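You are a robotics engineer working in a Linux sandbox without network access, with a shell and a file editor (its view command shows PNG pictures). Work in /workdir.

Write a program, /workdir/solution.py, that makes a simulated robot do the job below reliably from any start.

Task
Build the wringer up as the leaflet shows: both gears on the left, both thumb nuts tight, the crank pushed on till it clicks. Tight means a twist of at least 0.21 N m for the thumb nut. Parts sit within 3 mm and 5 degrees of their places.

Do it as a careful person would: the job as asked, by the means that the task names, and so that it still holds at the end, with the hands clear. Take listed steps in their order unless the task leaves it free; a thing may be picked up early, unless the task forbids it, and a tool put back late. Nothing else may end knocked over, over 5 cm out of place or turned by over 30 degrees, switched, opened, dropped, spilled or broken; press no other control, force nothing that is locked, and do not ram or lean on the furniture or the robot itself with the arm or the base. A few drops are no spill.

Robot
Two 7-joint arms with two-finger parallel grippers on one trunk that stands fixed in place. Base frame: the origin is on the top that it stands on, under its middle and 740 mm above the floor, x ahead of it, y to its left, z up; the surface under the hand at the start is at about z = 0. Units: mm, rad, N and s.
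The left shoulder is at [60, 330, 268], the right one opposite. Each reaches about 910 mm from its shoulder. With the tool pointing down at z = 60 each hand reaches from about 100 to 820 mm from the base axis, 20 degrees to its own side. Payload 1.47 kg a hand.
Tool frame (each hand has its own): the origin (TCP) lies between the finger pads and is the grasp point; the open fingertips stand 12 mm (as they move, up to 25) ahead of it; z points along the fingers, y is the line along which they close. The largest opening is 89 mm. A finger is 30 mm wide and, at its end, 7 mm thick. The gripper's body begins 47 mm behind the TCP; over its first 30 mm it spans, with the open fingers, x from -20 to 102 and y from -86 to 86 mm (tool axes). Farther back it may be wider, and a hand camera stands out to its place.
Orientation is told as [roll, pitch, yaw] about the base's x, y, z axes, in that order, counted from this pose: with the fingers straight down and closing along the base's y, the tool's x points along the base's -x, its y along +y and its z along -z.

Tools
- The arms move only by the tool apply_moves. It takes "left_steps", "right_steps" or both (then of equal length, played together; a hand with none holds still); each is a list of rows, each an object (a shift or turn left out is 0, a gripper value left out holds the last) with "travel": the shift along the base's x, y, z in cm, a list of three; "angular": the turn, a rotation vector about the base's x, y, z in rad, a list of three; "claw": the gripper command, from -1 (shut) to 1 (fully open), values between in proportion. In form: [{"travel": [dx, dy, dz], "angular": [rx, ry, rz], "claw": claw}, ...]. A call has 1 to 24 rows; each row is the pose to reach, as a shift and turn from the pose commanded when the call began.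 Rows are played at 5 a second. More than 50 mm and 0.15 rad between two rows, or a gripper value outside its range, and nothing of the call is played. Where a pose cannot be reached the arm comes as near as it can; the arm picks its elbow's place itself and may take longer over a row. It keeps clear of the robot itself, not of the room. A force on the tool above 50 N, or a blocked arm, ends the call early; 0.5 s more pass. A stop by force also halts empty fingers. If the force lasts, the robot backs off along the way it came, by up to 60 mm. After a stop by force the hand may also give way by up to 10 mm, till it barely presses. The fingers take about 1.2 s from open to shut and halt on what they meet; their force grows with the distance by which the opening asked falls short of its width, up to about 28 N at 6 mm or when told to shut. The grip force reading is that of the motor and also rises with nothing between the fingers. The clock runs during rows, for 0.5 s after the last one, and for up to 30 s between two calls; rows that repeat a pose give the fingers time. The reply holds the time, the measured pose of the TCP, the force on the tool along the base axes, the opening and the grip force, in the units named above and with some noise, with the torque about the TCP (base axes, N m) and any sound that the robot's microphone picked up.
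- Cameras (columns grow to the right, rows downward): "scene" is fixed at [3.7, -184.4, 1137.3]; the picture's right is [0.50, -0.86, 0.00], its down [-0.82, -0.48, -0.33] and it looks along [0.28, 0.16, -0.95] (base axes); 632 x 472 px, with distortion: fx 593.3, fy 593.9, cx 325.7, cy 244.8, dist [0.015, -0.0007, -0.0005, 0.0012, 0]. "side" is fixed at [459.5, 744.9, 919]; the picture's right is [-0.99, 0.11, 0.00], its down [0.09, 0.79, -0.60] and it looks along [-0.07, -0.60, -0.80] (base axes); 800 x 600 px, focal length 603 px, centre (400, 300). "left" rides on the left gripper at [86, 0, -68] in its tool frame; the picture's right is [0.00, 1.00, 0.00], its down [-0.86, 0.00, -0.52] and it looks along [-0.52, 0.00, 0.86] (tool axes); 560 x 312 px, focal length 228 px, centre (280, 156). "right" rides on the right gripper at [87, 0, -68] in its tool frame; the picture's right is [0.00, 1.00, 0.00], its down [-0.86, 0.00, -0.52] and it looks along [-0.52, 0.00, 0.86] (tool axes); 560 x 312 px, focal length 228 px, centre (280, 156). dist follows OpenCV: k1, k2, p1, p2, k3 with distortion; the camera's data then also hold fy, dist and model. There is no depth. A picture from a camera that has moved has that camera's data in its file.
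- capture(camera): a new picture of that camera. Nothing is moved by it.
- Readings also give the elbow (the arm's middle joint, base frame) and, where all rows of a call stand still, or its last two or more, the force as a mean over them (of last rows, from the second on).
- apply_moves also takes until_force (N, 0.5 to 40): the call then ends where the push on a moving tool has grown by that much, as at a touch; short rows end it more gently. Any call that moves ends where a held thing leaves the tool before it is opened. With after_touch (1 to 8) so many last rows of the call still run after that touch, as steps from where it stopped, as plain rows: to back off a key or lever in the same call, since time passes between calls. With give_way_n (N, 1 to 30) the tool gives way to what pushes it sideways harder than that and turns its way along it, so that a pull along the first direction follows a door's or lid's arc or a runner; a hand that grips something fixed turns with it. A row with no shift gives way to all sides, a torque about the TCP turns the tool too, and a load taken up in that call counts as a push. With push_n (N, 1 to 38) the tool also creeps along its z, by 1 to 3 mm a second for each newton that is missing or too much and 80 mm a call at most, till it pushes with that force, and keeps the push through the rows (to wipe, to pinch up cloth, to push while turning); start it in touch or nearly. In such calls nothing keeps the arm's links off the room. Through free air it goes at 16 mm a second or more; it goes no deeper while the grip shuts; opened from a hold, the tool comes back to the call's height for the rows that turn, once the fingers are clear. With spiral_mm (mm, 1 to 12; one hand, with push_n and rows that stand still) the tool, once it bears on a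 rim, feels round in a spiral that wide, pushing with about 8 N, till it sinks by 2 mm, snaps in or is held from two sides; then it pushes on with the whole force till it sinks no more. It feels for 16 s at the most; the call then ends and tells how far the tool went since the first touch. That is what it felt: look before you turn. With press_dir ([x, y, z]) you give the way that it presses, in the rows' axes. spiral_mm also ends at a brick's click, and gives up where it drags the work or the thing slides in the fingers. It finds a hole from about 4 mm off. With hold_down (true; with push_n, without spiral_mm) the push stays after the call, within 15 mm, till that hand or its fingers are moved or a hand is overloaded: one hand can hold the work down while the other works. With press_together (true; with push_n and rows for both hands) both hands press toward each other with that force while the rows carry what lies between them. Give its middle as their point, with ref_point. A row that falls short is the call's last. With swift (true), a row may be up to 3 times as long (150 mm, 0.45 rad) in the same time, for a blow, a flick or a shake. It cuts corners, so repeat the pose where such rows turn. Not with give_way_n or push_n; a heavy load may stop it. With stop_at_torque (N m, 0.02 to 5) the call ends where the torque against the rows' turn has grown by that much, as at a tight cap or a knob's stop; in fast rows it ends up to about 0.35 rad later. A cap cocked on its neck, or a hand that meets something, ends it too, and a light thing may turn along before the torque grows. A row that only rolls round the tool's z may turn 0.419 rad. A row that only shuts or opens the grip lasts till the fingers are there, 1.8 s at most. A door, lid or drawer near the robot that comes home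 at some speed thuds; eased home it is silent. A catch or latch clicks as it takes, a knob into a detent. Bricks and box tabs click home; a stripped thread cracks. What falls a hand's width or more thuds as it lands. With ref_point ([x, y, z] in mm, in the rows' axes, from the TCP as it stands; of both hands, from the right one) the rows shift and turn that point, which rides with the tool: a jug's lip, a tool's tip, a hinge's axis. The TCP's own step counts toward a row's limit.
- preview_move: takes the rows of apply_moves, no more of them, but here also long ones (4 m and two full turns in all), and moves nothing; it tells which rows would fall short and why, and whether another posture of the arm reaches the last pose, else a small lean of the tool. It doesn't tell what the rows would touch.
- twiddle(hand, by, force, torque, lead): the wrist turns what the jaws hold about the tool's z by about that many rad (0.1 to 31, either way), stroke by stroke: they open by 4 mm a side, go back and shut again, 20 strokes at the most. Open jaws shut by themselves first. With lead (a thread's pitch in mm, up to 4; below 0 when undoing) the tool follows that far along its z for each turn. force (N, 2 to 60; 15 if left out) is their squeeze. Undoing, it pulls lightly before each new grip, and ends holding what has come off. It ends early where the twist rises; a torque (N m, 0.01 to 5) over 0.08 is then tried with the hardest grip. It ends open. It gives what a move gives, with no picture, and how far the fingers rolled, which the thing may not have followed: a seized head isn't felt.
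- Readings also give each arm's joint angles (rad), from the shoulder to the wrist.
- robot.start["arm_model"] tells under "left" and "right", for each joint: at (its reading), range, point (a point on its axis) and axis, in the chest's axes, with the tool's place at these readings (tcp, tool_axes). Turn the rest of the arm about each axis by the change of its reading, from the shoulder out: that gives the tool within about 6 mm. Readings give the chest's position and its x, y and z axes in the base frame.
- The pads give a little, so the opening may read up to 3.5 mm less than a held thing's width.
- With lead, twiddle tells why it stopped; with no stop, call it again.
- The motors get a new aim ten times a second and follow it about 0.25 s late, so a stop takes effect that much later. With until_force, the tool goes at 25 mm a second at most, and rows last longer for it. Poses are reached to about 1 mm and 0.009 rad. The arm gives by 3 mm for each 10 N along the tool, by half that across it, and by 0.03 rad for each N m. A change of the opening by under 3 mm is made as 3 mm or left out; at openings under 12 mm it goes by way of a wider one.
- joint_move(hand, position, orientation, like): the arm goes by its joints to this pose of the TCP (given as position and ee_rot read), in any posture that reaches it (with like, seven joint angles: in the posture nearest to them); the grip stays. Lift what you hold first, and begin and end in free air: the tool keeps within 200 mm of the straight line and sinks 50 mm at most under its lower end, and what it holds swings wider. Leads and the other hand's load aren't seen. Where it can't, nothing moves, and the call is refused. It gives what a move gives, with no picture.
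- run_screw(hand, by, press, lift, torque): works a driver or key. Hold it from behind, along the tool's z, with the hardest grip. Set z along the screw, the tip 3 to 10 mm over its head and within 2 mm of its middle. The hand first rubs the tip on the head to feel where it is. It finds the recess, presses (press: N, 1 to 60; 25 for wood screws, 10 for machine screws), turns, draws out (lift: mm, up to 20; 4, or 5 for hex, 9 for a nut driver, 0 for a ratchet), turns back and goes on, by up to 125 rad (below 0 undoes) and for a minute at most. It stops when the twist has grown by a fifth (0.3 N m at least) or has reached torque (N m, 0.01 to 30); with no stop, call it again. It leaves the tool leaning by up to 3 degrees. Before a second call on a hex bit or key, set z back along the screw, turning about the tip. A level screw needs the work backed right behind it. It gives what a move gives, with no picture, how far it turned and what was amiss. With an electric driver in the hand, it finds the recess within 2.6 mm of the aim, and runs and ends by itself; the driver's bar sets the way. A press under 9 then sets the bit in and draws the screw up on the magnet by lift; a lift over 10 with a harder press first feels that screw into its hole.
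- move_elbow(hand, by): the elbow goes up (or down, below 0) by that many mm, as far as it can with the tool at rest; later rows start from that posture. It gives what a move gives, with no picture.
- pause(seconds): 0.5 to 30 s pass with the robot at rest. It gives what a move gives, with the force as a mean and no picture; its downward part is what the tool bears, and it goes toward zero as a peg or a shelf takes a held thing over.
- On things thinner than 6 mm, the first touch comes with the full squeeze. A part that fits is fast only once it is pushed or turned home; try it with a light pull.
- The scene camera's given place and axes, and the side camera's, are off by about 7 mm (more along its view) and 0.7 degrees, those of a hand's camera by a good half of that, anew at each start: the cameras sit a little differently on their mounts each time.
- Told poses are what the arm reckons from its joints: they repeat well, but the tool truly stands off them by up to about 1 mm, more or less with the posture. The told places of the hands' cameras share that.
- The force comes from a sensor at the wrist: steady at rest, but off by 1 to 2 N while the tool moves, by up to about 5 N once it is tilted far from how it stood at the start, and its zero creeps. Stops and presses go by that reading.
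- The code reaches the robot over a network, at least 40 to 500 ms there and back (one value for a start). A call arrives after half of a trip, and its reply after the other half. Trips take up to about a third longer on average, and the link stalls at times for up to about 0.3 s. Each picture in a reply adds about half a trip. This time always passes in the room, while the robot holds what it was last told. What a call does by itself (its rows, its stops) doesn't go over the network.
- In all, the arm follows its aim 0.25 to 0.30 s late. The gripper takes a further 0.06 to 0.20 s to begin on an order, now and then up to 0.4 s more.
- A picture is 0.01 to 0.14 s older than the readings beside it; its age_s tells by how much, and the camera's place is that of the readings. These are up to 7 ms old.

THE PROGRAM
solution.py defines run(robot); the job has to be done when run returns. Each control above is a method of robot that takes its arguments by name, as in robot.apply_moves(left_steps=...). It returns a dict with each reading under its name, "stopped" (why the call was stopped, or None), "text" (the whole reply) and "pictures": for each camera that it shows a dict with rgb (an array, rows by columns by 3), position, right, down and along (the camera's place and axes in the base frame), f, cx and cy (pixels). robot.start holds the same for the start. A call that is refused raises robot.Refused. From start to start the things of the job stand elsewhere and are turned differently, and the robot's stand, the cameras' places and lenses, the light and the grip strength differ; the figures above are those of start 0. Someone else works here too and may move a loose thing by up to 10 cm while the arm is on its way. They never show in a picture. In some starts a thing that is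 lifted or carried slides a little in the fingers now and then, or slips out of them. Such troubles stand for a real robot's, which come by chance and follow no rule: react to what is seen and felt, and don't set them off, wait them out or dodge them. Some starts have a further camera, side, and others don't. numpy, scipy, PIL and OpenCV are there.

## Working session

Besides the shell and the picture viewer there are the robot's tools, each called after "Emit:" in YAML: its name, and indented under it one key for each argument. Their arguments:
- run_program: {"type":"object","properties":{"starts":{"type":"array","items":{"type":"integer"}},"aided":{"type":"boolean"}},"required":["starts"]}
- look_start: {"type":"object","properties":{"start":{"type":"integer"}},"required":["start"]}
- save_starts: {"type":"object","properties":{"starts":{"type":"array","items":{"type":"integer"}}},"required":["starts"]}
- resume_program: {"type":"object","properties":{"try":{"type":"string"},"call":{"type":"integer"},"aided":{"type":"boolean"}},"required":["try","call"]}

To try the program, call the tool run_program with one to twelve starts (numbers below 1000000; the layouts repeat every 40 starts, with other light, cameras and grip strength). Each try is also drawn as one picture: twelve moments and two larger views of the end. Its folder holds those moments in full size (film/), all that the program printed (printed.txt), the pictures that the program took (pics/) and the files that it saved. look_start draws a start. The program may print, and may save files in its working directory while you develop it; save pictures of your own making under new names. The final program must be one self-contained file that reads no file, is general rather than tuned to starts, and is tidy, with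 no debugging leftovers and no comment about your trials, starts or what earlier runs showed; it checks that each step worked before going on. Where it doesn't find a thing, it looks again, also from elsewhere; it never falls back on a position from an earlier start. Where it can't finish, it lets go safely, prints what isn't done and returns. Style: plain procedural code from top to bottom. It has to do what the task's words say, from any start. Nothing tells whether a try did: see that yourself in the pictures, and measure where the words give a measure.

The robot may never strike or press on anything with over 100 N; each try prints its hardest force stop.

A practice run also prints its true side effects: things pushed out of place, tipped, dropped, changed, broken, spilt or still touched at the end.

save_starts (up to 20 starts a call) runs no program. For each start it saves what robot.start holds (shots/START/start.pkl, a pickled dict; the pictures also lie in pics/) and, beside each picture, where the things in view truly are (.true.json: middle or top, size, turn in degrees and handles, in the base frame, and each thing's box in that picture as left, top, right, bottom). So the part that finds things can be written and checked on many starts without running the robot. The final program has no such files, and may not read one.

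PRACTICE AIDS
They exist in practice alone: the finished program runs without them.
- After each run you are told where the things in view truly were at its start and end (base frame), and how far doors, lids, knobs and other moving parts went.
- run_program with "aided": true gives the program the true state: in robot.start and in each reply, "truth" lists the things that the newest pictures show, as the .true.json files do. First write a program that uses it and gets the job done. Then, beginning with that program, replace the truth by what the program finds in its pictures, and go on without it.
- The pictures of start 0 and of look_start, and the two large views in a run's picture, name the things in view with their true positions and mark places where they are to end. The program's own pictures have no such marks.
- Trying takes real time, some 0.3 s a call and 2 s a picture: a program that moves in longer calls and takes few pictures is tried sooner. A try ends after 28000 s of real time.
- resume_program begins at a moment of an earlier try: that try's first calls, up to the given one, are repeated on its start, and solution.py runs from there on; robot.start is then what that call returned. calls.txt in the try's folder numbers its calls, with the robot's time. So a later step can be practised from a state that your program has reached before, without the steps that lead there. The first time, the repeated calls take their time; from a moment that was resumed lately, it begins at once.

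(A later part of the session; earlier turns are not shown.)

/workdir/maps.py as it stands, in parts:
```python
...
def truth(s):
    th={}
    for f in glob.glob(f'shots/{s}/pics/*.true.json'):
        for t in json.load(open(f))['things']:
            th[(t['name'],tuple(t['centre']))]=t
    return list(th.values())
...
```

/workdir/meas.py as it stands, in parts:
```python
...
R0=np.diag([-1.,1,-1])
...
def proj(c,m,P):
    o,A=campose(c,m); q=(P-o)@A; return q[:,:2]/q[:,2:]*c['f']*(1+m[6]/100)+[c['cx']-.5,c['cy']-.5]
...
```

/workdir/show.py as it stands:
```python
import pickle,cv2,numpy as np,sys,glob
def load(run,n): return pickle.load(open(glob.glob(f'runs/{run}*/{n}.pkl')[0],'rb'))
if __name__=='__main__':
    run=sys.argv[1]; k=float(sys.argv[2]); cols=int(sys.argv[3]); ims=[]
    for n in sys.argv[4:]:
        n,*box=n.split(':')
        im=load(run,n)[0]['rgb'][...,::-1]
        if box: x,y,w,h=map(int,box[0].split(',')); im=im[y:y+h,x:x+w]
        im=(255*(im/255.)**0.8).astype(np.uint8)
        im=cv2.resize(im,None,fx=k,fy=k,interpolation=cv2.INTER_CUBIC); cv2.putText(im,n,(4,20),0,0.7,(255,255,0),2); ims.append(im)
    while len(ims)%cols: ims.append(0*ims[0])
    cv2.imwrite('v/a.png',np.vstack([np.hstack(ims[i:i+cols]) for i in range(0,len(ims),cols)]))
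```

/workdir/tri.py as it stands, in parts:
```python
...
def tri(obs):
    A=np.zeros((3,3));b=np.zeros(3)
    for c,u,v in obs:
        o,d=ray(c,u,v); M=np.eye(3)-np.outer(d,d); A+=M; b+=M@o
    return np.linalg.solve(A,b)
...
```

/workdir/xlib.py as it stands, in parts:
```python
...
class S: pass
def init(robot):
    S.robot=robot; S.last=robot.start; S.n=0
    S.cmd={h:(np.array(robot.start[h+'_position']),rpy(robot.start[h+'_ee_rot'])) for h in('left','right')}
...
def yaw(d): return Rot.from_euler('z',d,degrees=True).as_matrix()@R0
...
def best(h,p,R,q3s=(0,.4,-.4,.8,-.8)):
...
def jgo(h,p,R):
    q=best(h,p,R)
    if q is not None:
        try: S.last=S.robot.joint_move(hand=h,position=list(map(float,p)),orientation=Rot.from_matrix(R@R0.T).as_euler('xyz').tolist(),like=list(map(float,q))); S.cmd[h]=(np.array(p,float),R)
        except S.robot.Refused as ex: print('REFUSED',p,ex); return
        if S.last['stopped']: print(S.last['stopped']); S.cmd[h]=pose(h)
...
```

View /workdir/v/b.png

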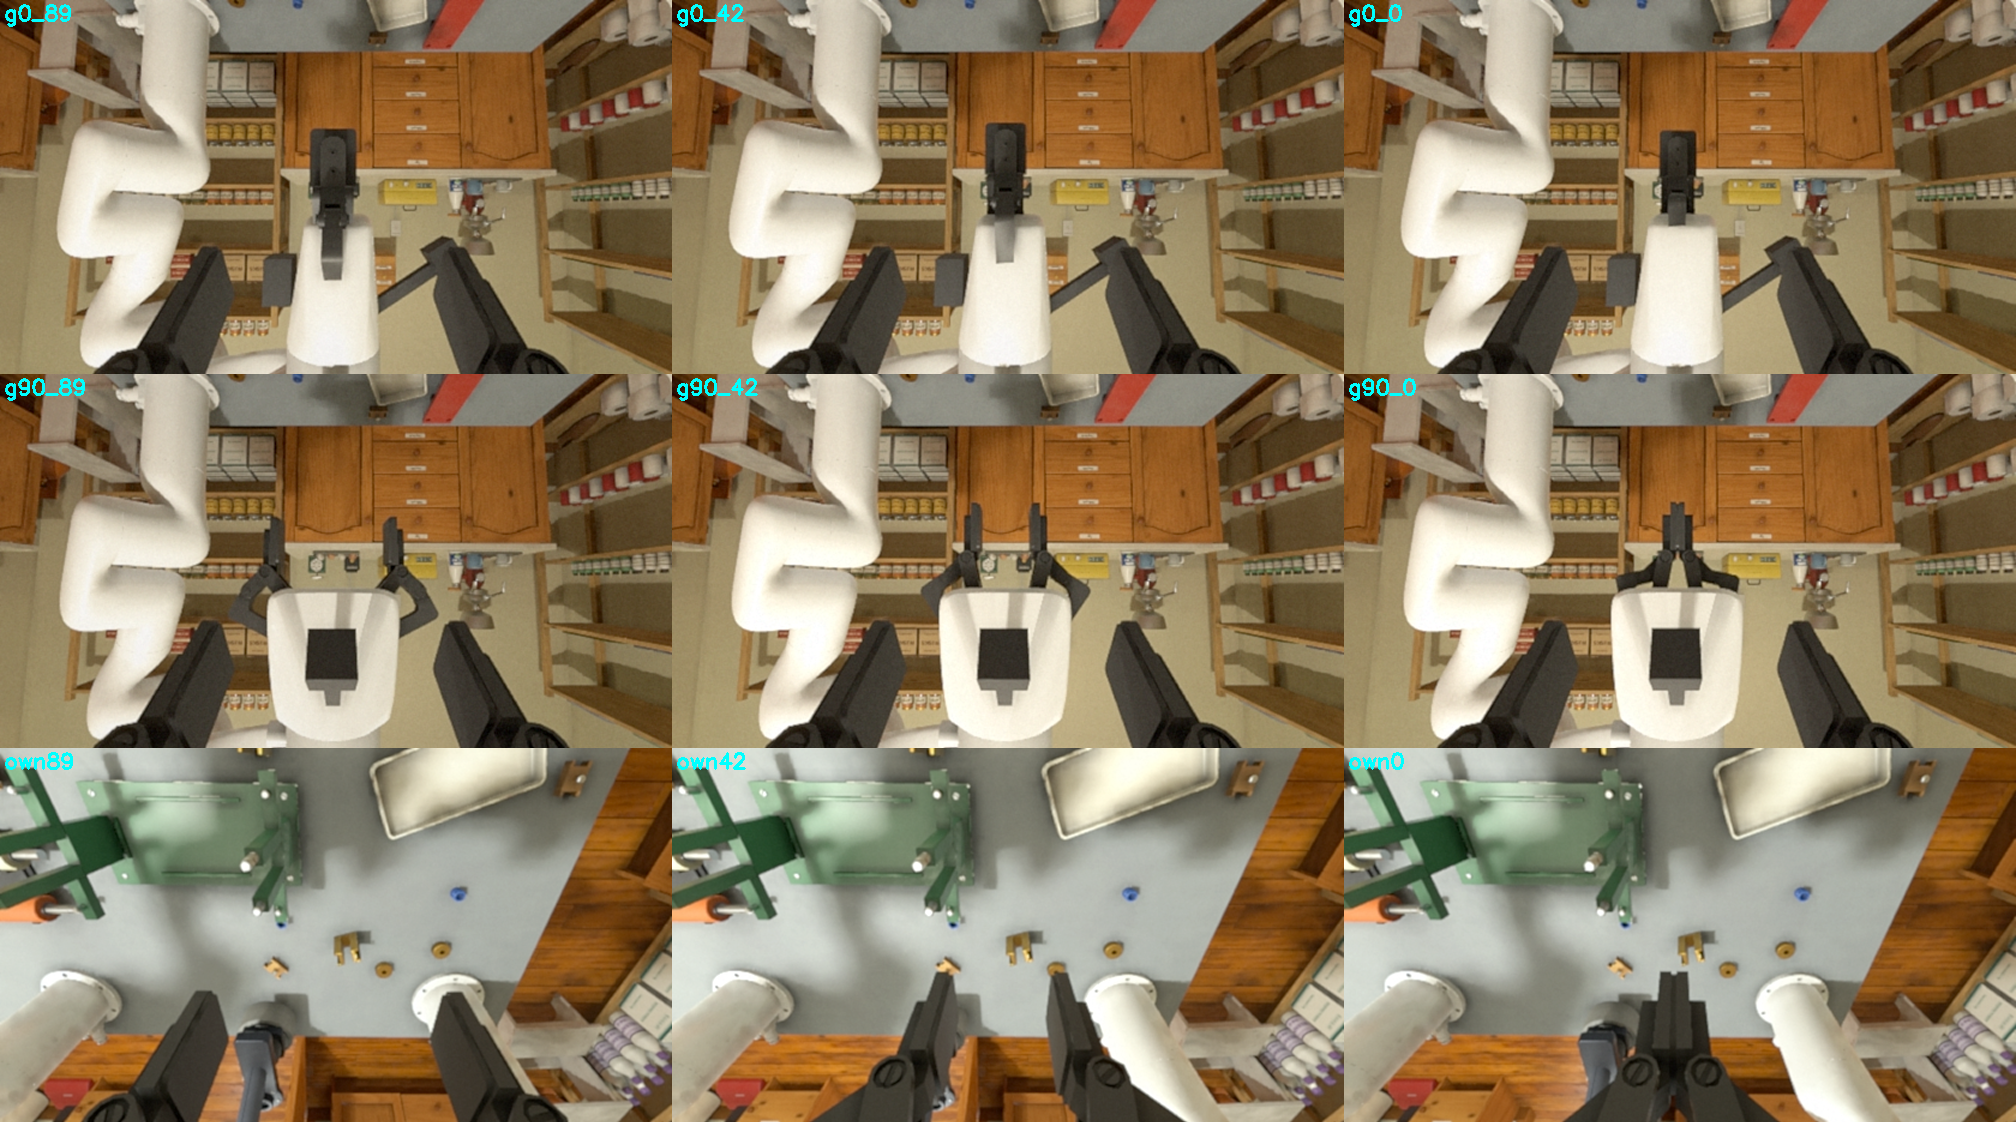

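View /workdir/v/a.png

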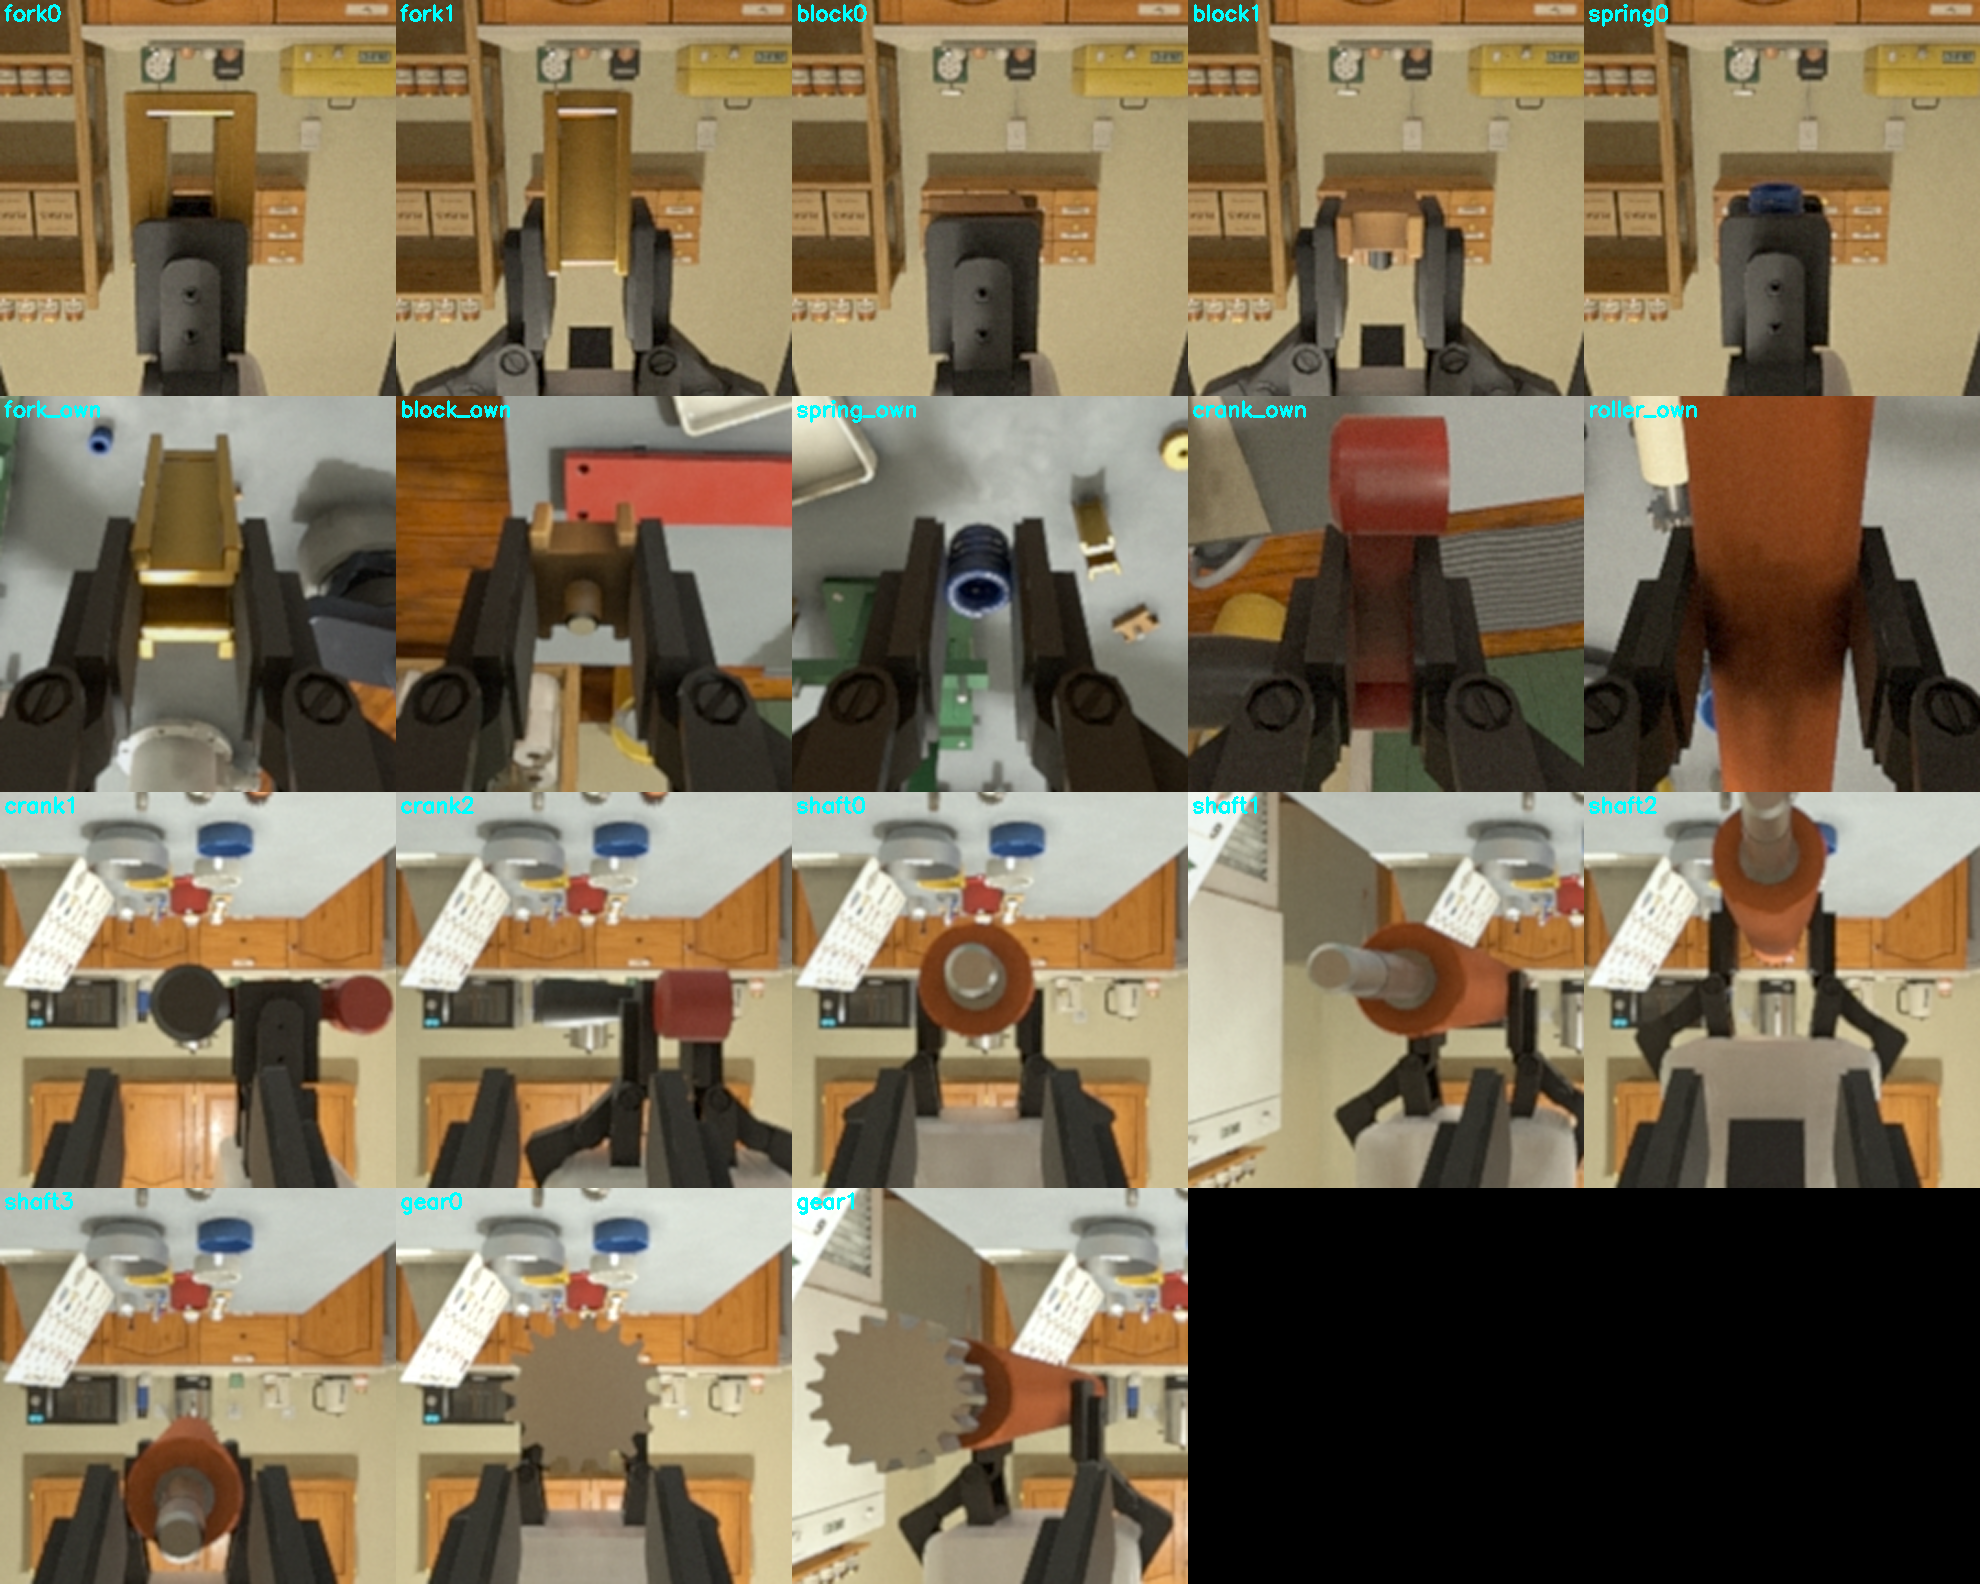

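```bash
cd /workdir; cat > grid.py <<'E'
from show import load
import numpy as np,cv2
from meas import *
import pickle
CAM=pickle.load(open('frameP.pkl','rb'))
def rect(n,cam,hand,plane,off,ur,vr,k=4):
    c,r=load('006',n); m=np.array([CAM.get(cam+str(i),0) for i in range(7)])
    R=Rot.from_euler('xyz',r[hand+'_ee_rot']).as_matrix()@R0; p=np.array(r[hand+'_position'])
    V,U=np.meshgrid(np.arange(vr[0],vr[1],1/k),np.arange(ur[0],ur[1],1/k),indexing='ij')
    L=np.stack([U*0+off,U,V] if plane=='x' else [U,U*0+off,V],-1).reshape(-1,3)
    uv=proj(c,m,L@R.T+p).reshape(*U.shape,2).astype(np.float32)
    im=cv2.remap((255*(c['rgb'][...,::-1]/255.)**.6).astype(np.uint8),uv[...,0],uv[...,1],cv2.INTER_CUBIC)
    st=20 if k<6 else 10
    for a in range(-200,200,st):
        for b in range(-200,200,st): cv2.drawMarker(im,(int((a-ur[0])*k),int((b-vr[0])*k)),(0,0,255) if a==0 or b==0 else (255,255,0),cv2.MARKER_CROSS,5)
    return im
a=np.hstack([rect('g90_89','L','right','x',8,(-100,100),(-160,40),3),rect('g90_42','L','right','x',8,(-100,100),(-160,40),3),rect('g0_89','L','right','y',12,(-80,120),(-160,40),3)])
b=np.hstack([rect('block1','L','right','x',12,(-40,40),(-50,40),6)[:500],rect('fork0','L','right','y',11.5,(-30,30),(-20,70),6)[:500]])
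c=np.hstack([cv2.resize(load('006',n)[0]['rgb'][y:y+50,x:x+48,::-1],None,fx=10,fy=10,interpolation=cv2.INTER_CUBIC) for n,x,y in(('shaft0',249,117),('shaft3',246,188))])
cv2.imwrite('v/a.png',np.vstack([a,np.hstack([b,c])]))
E
python3 grid.py
```

```text
(no output)
```

View /workdir/v/a.png

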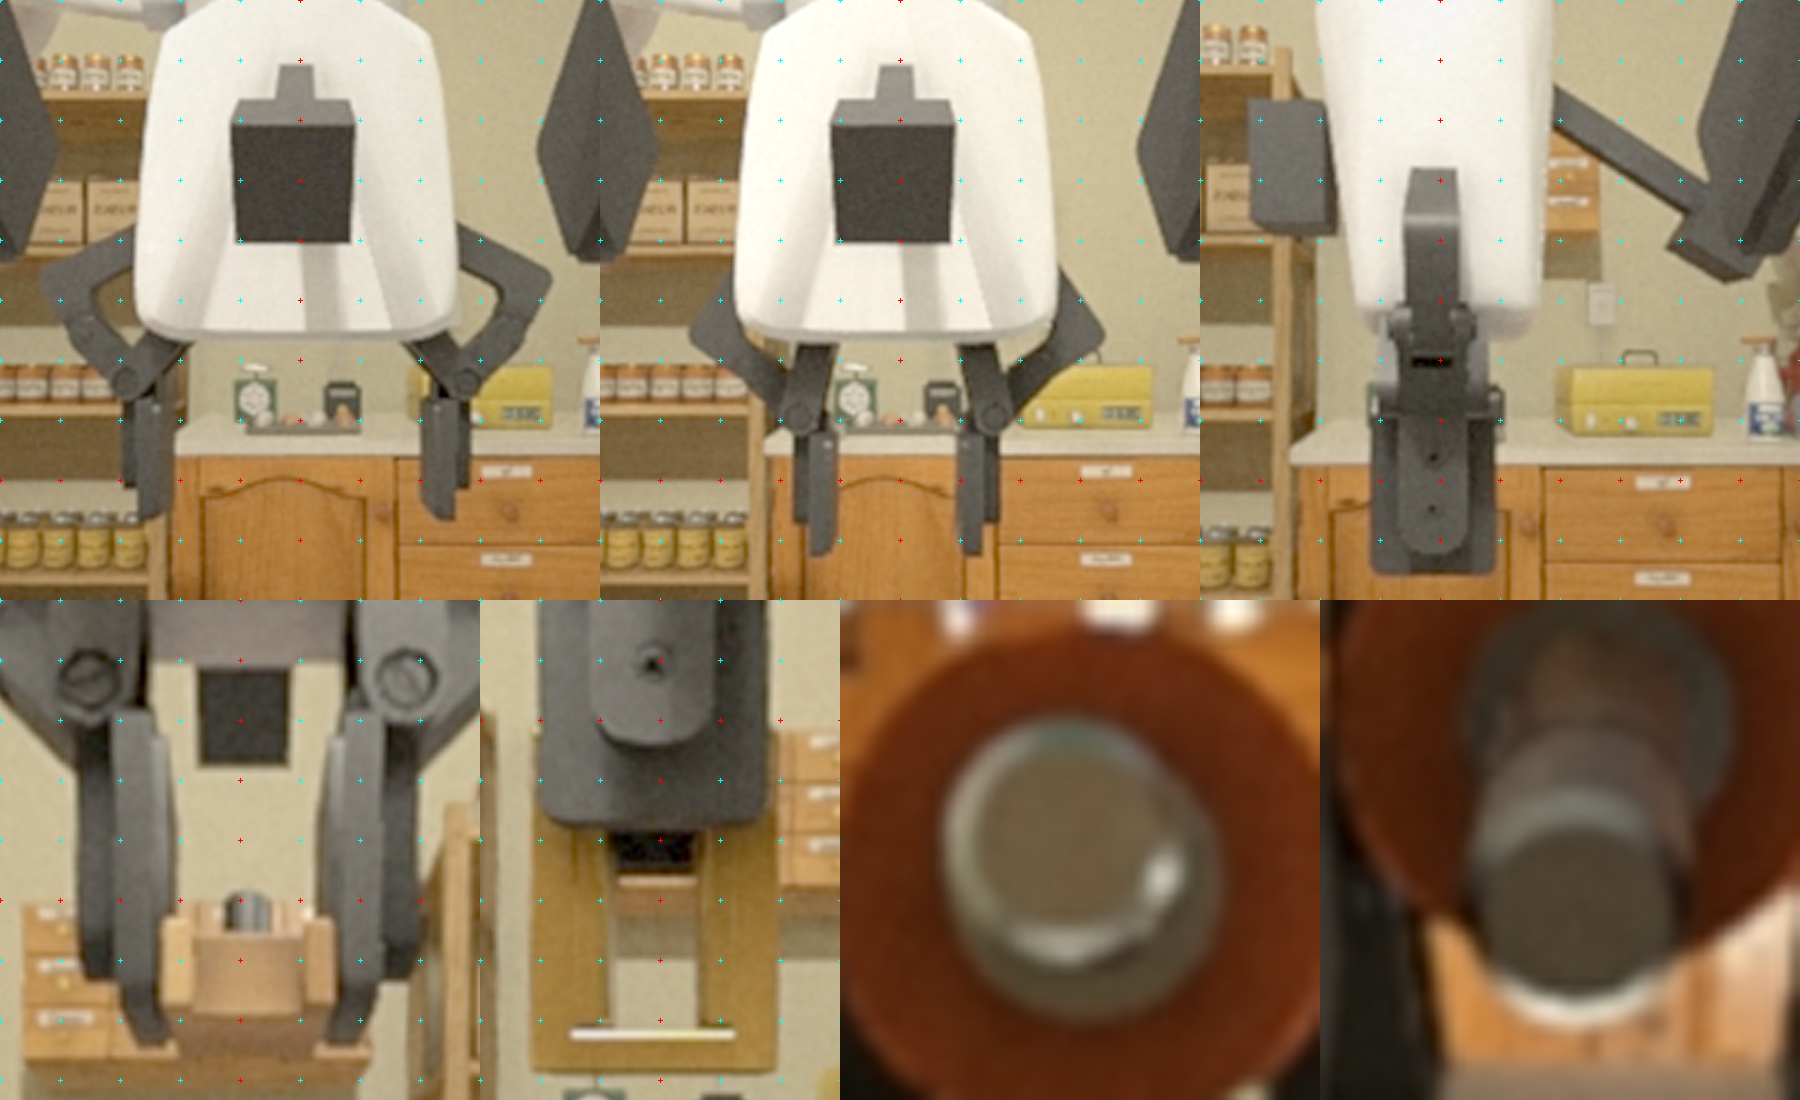

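```bash
mkdir -p /workdir/src; cd /workdir; cat > armfit.py <<'E'
import pickle,numpy as np,cv2
from scipy.spatial.transform import Rotation as Rot
from maps import proj
def G(am,q):
    T=np.eye(4); out=[T]; Z=np.eye(4)
    for a,p,q0,qi in zip(am['axis'],am['point'],am['at'],q):
        def E(t):
            r=Rot.from_rotvec(np.array(a)/np.linalg.norm(a)*t).as_matrix(); M=np.eye(4); M[:3,:3]=r; M[:3,3]=p-r@p; return M
        T=T@E(qi-q0); Z=Z@E(-q0); out.append(T@np.linalg.inv(Z))
    return out
# link, x, y, z (from shoulder, zero posture), r
SP=[(0,0,0,-240,50),(0,0,0,-190,48),(0,0,0,-140,48),(1,0,0,-85,52),(1,0,10,-20,62),(1,0,40,0,58),(2,0,95,0,58),(2,0,85,60,55),(2,0,45,115,58),(2,0,0,160,50),
(3,0,0,215,50),(3,40,0,275,55),(3,52,-35,293,50),(4,52,-85,293,48),(4,45,-75,345,40),(4,10,-50,400,40),(4,-25,-10,450,45),(5,-25,0,510,45),(5,-25,30,565,45),(5,-25,65,625,48),(6,-25,0,635,48),(6,-100,0,625,52),(6,-101,0,680,45),(7,-101,0,725,42)]
if __name__=='__main__':
  ims=[]
  for s,cam in((3,'scene'),(10,'scene'),(1,'scene'),(4,'scene'),(0,'side'),(2,'scene')):
    st=pickle.load(open(f'shots/{s}/start.pkl','rb')); c=st['pictures'][cam]; im=(c['rgb'][...,::-1]*.8).astype(np.uint8).copy()
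    for h,y in(('left',330),('right',-330)):
        g=G(st['arm_model'][h],st[h+'_joint angles'])
        for l,x,yy,z,r in SP:
            p=(g[l]@[60+x,y+yy,z,1])[:3]+[0,0,268]; d=(p-c['position'])@c['along']
            if d>50: cv2.circle(im,tuple(proj(c,p).astype(int).tolist()),int(r*c['f']/d),[(0,0,255),(0,255,0),(255,0,0),(255,0,255)][l%4],1)
    for x,z,r in((0,0,55),(0,100,55),(-90,200,25),(-90,400,25),(-90,600,25)):
        p=np.array([x,0,z]); d=(p-c['position'])@c['along']; cv2.circle(im,tuple(proj(c,p).astype(int).tolist()),int(r*c['f']/d),(0,255,255),1)
    ims.append(cv2.resize(im,(632,472)))
  cv2.imwrite('v/a.png',np.vstack([np.hstack(ims[:3]),np.hstack(ims[3:])]))
E
python3 armfit.py
```

```text
(no output)
```

View /workdir/v/a.png

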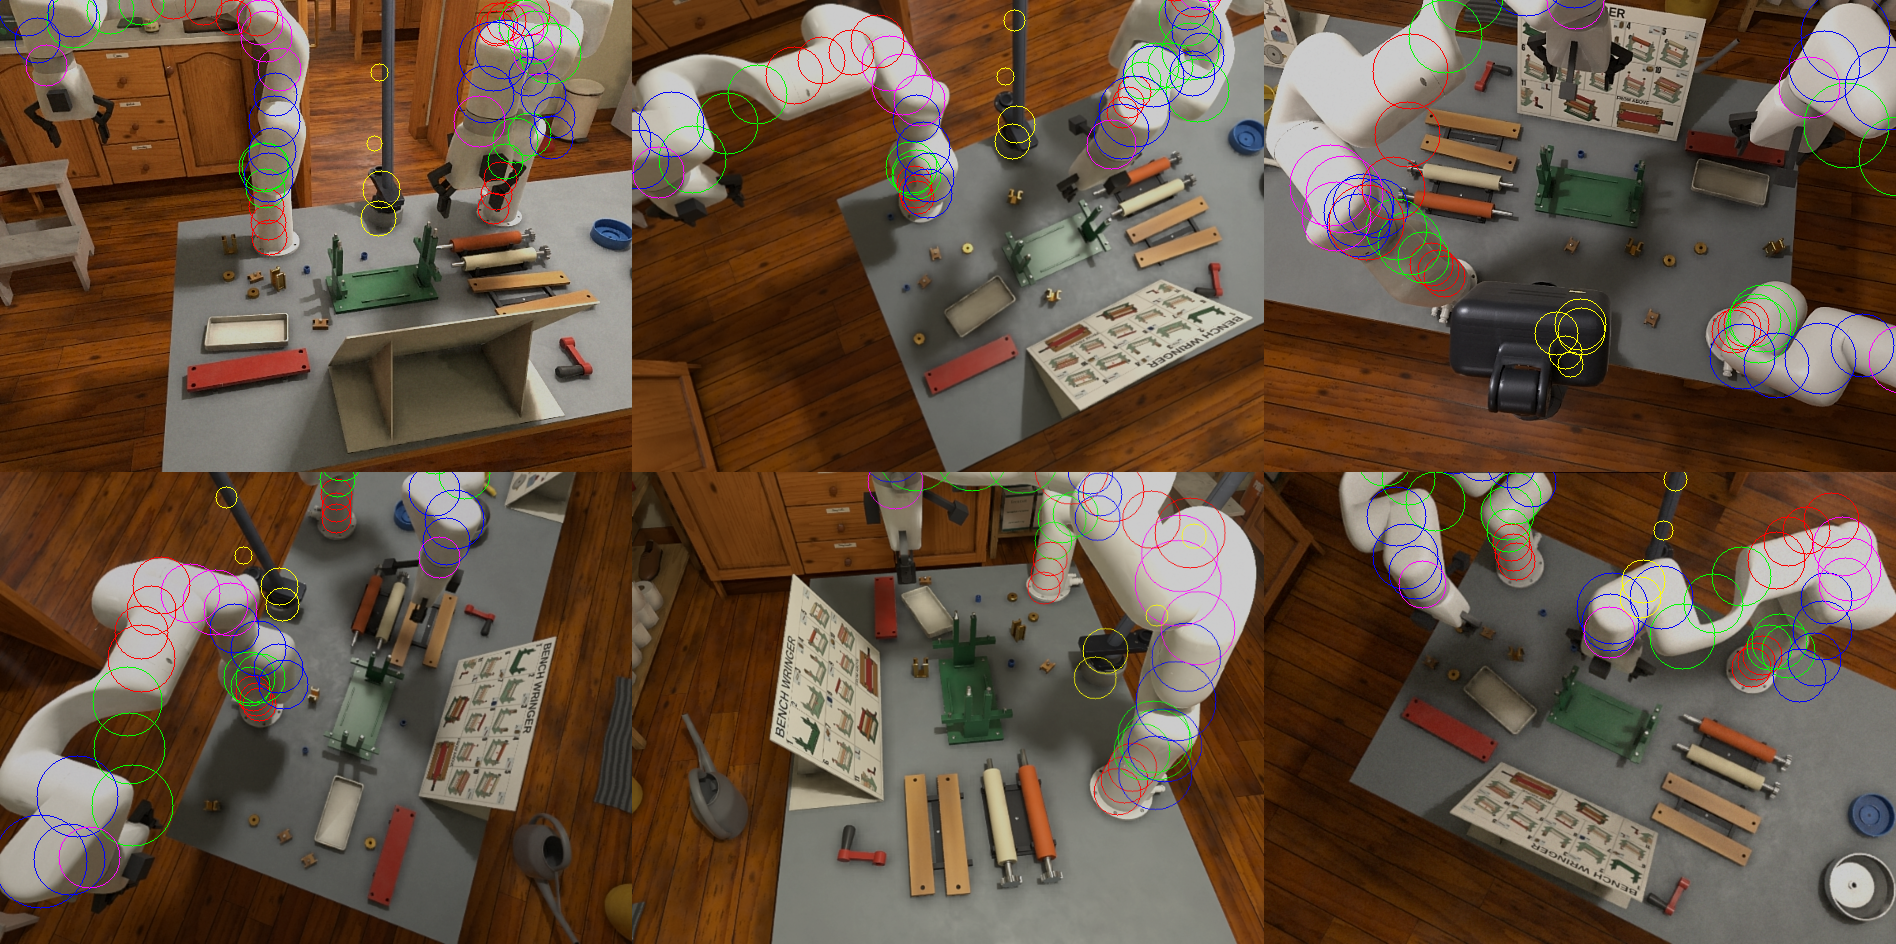

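```bash
cd /workdir; cat > carve.py <<'E'
from armfit import *
X,Y,Z=np.meshgrid(np.arange(-170,130,8),np.arange(-160,161,8),np.arange(-120,800,8),indexing='ij')
P=np.stack([X,Y,Z],-1).reshape(-1,3).astype(float)
zr={1:(-120,70),2:(-70,220),3:(160,360),4:(230,500),5:(420,700),6:(570,760)}
sel={l:(P[:,2]>=a)&(P[:,2]<=b) for l,(a,b) in zr.items()}
yes={l:np.zeros(sel[l].sum()) for l in zr}; n={l:np.zeros(sel[l].sum()) for l in zr}
for s in range(40):
    st=pickle.load(open(f'shots/{s}/start.pkl','rb'))
    for cam in('scene','side'):
        c=st['pictures'][cam]; im=cv2.GaussianBlur(c['rgb'],(0,0),1).astype(float); v=im.mean(2); sat=(im.max(2)-im.min(2))/(im.max(2)+1)
        white=np.percentile(v,97); m=(v>.62*white)&(sat<.3); m=cv2.morphologyEx(m.astype(np.uint8),cv2.MORPH_CLOSE,np.ones((7,7)))
        for h,sg in(('left',-1),('right',1)):
            g=G(st['arm_model'][h],st[h+'_joint angles'])
            for l in zr:
                W=(P[sel[l]]*[1,sg,1]+[60,-330*sg,0])@g[l][:3,:3].T+g[l][:3,3]+[0,0,268]
                uv=proj(c,W).round().astype(int); ok=(uv>=0).all(1)&(uv<m.shape[::-1]).all(1)&((W-c['position'])@c['along']>100)
                n[l]+=ok; yes[l][ok]+=m[uv[ok,1],uv[ok,0]]
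F={}
rows=[]
for ax in(1,0):
    im=np.zeros((len(np.unique(Z)),len(np.unique(Y if ax==0 else X)),3),np.uint8)
    for l in zr:
        f=np.zeros(len(P)); f[sel[l]]=yes[l]/(n[l]+1); F[l]=f
        v=(f>.88*np.percentile(f[sel[l]],99.5)).reshape(X.shape).any(ax).T
        im[...,l%3]|=(v*220).astype(np.uint8)
    im=cv2.resize(im,None,fx=8,fy=8,interpolation=cv2.INTER_NEAREST); o=-174 if ax==1 else -164
    for a in range(-150,151,50): cv2.line(im,(a-o,0),(a-o,1000),(128,128,128) if a else (255,255,255),1)
    for z in range(-100,800,50): cv2.line(im,(0,z+124),(400,z+124),(128,128,128),1); cv2.putText(im,str(z),(0,z+124),0,.4,(255,255,255))
    rows.append(im)
cv2.imwrite('v/a.png',np.hstack(rows))
from tri import tri
def cam(s): return pickle.load(open(f'shots/{s}/start.pkl','rb'))['pictures']['scene']
print(tri([(cam(3),387,10),(cam(5),1020-632,10)]),tri([(cam(3),386,165),(cam(5),1016-632,100),(cam(4),900-632+0,577-472)]))
E
python3 carve.py
```

```text
[  69.9 -117.1  578.3] [ -9.  -45.  176.6]/workdir/carve.py:16: RuntimeWarning: invalid value encountered in cast
  uv=proj(c,W).round().astype(int); ok=(uv>=0).all(1)&(uv<m.shape[::-1]).all(1)&((W-c['position'])@c['along']>100)
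```

View /workdir/v/a.png

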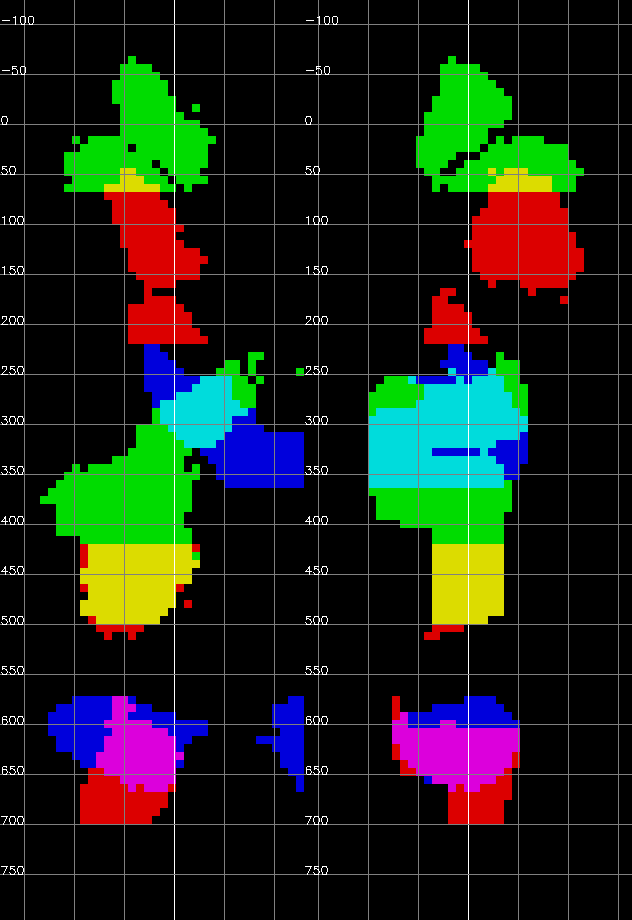

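```bash
cd /workdir; sed -i 's/P\[sel\[l\]\]\*\[1,sg,1\]/P[sel[l]]/; s/f>.88\*/f>.85*/' carve.py; sed -i '$d' carve.py; python3 carve.py 2>/dev/null; python3 - <<'E'
# pole position from the hand/side pictures: carve dark voxels
import pickle,numpy as np,cv2
from maps import proj
X,Y,Z=np.meshgrid(np.arange(-200,200,6),np.arange(-200,200,6),np.arange(0,1100,6),indexing='ij'); P=np.stack([X,Y,Z],-1).reshape(-1,3).astype(float)
yes=np.zeros(len(P));n=yes.copy()
for s in range(40):
    st=pickle.load(open(f'shots/{s}/start.pkl','rb'))
    for cam in('scene','side'):
        c=st['pictures'][cam]; im=c['rgb'].astype(float); v=im.mean(2); w=np.percentile(v,97); m=(v<.5*w)&(im[...,2]>.8*im[...,0]); wh=(v>.7*w)
        with np.errstate(all='ignore'): uv=proj(c,P).round().astype(int)
        ok=(uv>=0).all(1)&(uv<m.shape[::-1]).all(1)&((P-c['position'])@c['along']>100)
        ok[ok]&=~wh[uv[ok,1],uv[ok,0]]; n+=ok; yes[ok]+=m[uv[ok,1],uv[ok,0]]
f=(yes/(n+2)).reshape(X.shape)
for k in list(range(2,40,4))+list(range(40,183,14)):
    m=f[:,:,k]>.8*f[:,:,k].max(); print(Z[0,0,k],round(f[:,:,k].max(),2),X[:,:,k][m].min(),X[:,:,k][m].max(),Y[:,:,k][m].min(),Y[:,:,k][m].max())
E
```

```text
12 0.83 -50 196 -104 196
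36 0.84 -56 196 -86 196
60 0.89 -44 196 -92 196
84 0.87 -104 196 -56 196
108 0.9 -98 190 -20 184
132 0.87 -80 196 -20 178
156 0.87 -50 196 -20 136
180 0.85 -50 196 -32 148
204 0.86 -50 10 -14 16
228 0.88 -56 -2 -14 16
240 0.88 -56 184 -8 16
324 0.87 -74 -32 -8 16
408 0.91 -98 -62 -8 10
492 0.91 -116 -92 -14 16
576 0.84 -134 -110 -20 22
660 0.86 -152 -128 -8 70
744 0.8 -164 124 -128 70
828 0.83 -134 88 -158 46
912 0.78 -110 184 -200 196
996 0.75 -86 88 -176 142
1080 0.5 -80 190 -56 124
```

View /workdir/v/a.png

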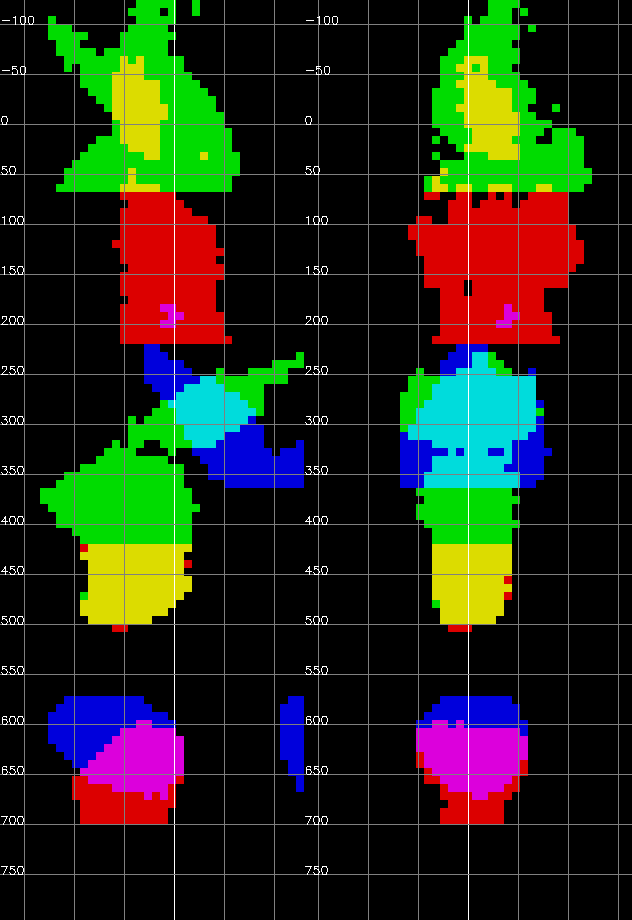

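```bash
cd /workdir; cat > x5.py <<'E'
def run(robot):
    init(robot); rng=np.random.default_rng(1); data=[]
    def rec():
        data.append(({k:v for k,v in S.last.items() if k!='pictures'},{c:robot.capture(camera=c)['pictures'][c] for c in('scene','side')}))
    park={'left':([60,750,450],yaw(180)),'right':([60,-750,450],yaw(0))}
    for h in park: jgo(h,[300,450 if h=='left' else -450,450],yaw(90)); jgo(h,*park[h])
    rec()
    for h in park:
        y0=330 if h=='left' else -330; n=0
        jgo(h,[300,y0*1.3,450],yaw(90))
        for t in range(200):
            p=np.array([rng.uniform(250,520),rng.uniform(-250,250)+y0*.5,rng.uniform(370,480)])
            R=Rot.from_rotvec(rng.normal(size=3)*[.45,.45,0]).as_matrix()@yaw(rng.uniform(0,360))
            q=best(h,p,R,(rng.uniform(-1,1),))
            if q is None: continue
            try: S.last=robot.joint_move(hand=h,position=p.tolist(),orientation=Rot.from_matrix(R@R0.T).as_euler('xyz').tolist(),like=q.tolist())
            except robot.Refused: continue
            rec(); n+=1
            if n>=(22 if h=='right' else 12): break
        jgo(h,[300,y0*1.3,450],yaw(90)); jgo(h,*park[h])
    pickle.dump(data,open('carve.pkl','wb'))
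E
cat xlib.py x5.py > solution.py; python3 - <<'E'
from maps import truth
import numpy as np
for s in range(40):
    for t in truth(s):
        x,y,_=t['centre']; r=np.hypot(x-60,y+330); l=np.hypot(x-60,y-330)
        if (r<200 and l>660) or r<115 or (r>690 and l>690): print(s,t['name'].split()[1],(x,y),round(r),round(l),end='; ')
E
```

```text
3 fork (69.0, -455.0) 125 785; 3 fork (231.0, -345.0) 172 696; 3 block (193.0, -399.0) 150 741; 3 nut (177.0, -464.0) 178 803; 4 spring (224.0, -409.0) 182 757; 5 block (202.0, -371.0) 148 715; 6 block (187.0, -368.0) 133 709; 7 spring (201.0, -383.0) 151 727; 10 block (219.0, -352.0) 161 700; 10 spring (67.0, -427.0) 97 757; 12 nut (117.0, -249.0) 99 582; 13 nut (165.0, -368.0) 112 706; 14 block (229.0, -404.0) 184 753; 15 nut (254.0, -332.0) 194 690; 16 block (142.0, -396.0) 105 731; 16 nut (216.0, -388.0) 166 735; 17 spring (166.0, -337.0) 106 675; 17 nut (210.0, -362.0) 153 708; 19 fork (240.0, -348.0) 181 701; 20 fork (257.0, -330.0) 197 689; 20 block (85.0, -224.0) 109 555; 21 block (104.0, -433.0) 112 764; 21 nut (241.0, -335.0) 181 689; 22 nut (256.0, -313.0) 197 672; 22 nut (187.0, -362.0) 131 704; 23 block (195.0, -406.0) 155 748; 24 nut (197.0, -378.0) 145 721; 25 fork (229.0, -340.0) 169 691; 25 spring (238.0, -389.0) 188 741; 27 block (167.0, -295.0) 113 634; 27 block (190.0, -354.0) 132 696; 27 spring (69.0, -247.0) 83 577; 29 nut (244.0, -380.0) 191 733; 33 nut (200.0, -324.0) 140 669; 33 nut (119.0, -419.0) 107 751; 34 nut (122.0, -399.0) 93 732; 38 spring (129.0, -413.0) 108 746; 39 nut (142.0, -270.0) 102 606; 
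```

Emit:
run_program:
  starts: [9]

```text
start 9: the program ran to its end; ended at 190 s after 114 calls; force stops 0; side effects: none; picture: runs/007_start9/film.png
truly, at the start (base frame, mm): drip pan middle [338.0, -272.0, 10.0], turned -107.0 degrees; bearing fork middle [436.0, 20.0, 25.0], turned 129.0 degrees; bearing fork middle [165.0, 13.0, 25.0], turned 138.0 degrees; driven roller middle [199.0, 411.0, 30.0], turned -180.0 degrees; top roller middle [273.0, 419.0, 30.0], turned -180.0 degrees; pressure block middle [113.0, -91.0, 11.0], turned 151.0 degrees; pressure block middle [28.0, -199.0, 11.0], turned 82.0 degrees; pressure spring middle [381.0, -131.0, 9.0], turned 86.0 degrees; pressure spring middle [585.0, -253.0, 9.0], turned -100.0 degrees; top bar middle [482.0, -243.0, 17.0], turned -91.0 degrees; feed board middle [344.0, 427.0, 16.0], turned -96.0 degrees; feed board middle [443.0, 428.0, 16.0], turned -89.0 degrees; thumb nut middle [255.0, -125.0, 7.0], turned 84.0 degrees; thumb nut middle [197.0, -307.0, 7.0], turned 170.0 degrees; crank handle middle [585.0, 405.0, 12.0], turned -10.0 degrees; leaflet middle [601.0, 124.0, 133.0], turned -90.0 degrees
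truly, at the end (base frame, mm): drip pan middle [338.0, -272.0, 10.0], turned -107.0 degrees; bearing fork middle [436.0, 20.0, 25.0], turned 129.0 degrees; bearing fork middle [165.0, 13.0, 25.0], turned 138.0 degrees; driven roller middle [199.0, 411.0, 30.0], turned -180.0 degrees; top roller middle [273.0, 419.0, 30.0], turned -180.0 degrees; pressure block middle [113.0, -91.0, 11.0], turned 151.0 degrees; pressure block middle [28.0, -199.0, 11.0], turned 82.0 degrees; pressure spring middle [381.0, -131.0, 9.0], turned 86.0 degrees; pressure spring middle [585.0, -253.0, 9.0], turned -100.0 degrees; top bar middle [482.0, -243.0, 17.0], turned -91.0 degrees; feed board middle [344.0, 427.0, 16.0], turned -96.0 degrees; feed board middle [443.0, 428.0, 16.0], turned -89.0 degrees; thumb nut middle [255.0, -125.0, 7.0], turned 84.0 degrees; thumb nut middle [197.0, -307.0, 7.0], turned 170.0 degrees; crank handle middle [585.0, 405.0, 12.0], turned -10.0 degrees
noik [286.19125826 116.55649322 392.38007647]
noik [335.51930497 260.66851764 389.6429066 ]
noik [476.71484297 -51.76319484 410.15079899]
noik [497.77690944 -70.18492228 425.03920738]
noik [383.26432118  70.79920672 401.40117517]
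noik [ 317.84224611 -377.39444409  475.91510363]
noik [ 272.10165921 -306.77321     415.61151773]
noik [ 266.69867255 -368.50400367  475.94998884]
noik [ 317.50495178 -215.35449326  474.17067856]
noik [287.21214948  76.87496464 370.30218624]
```

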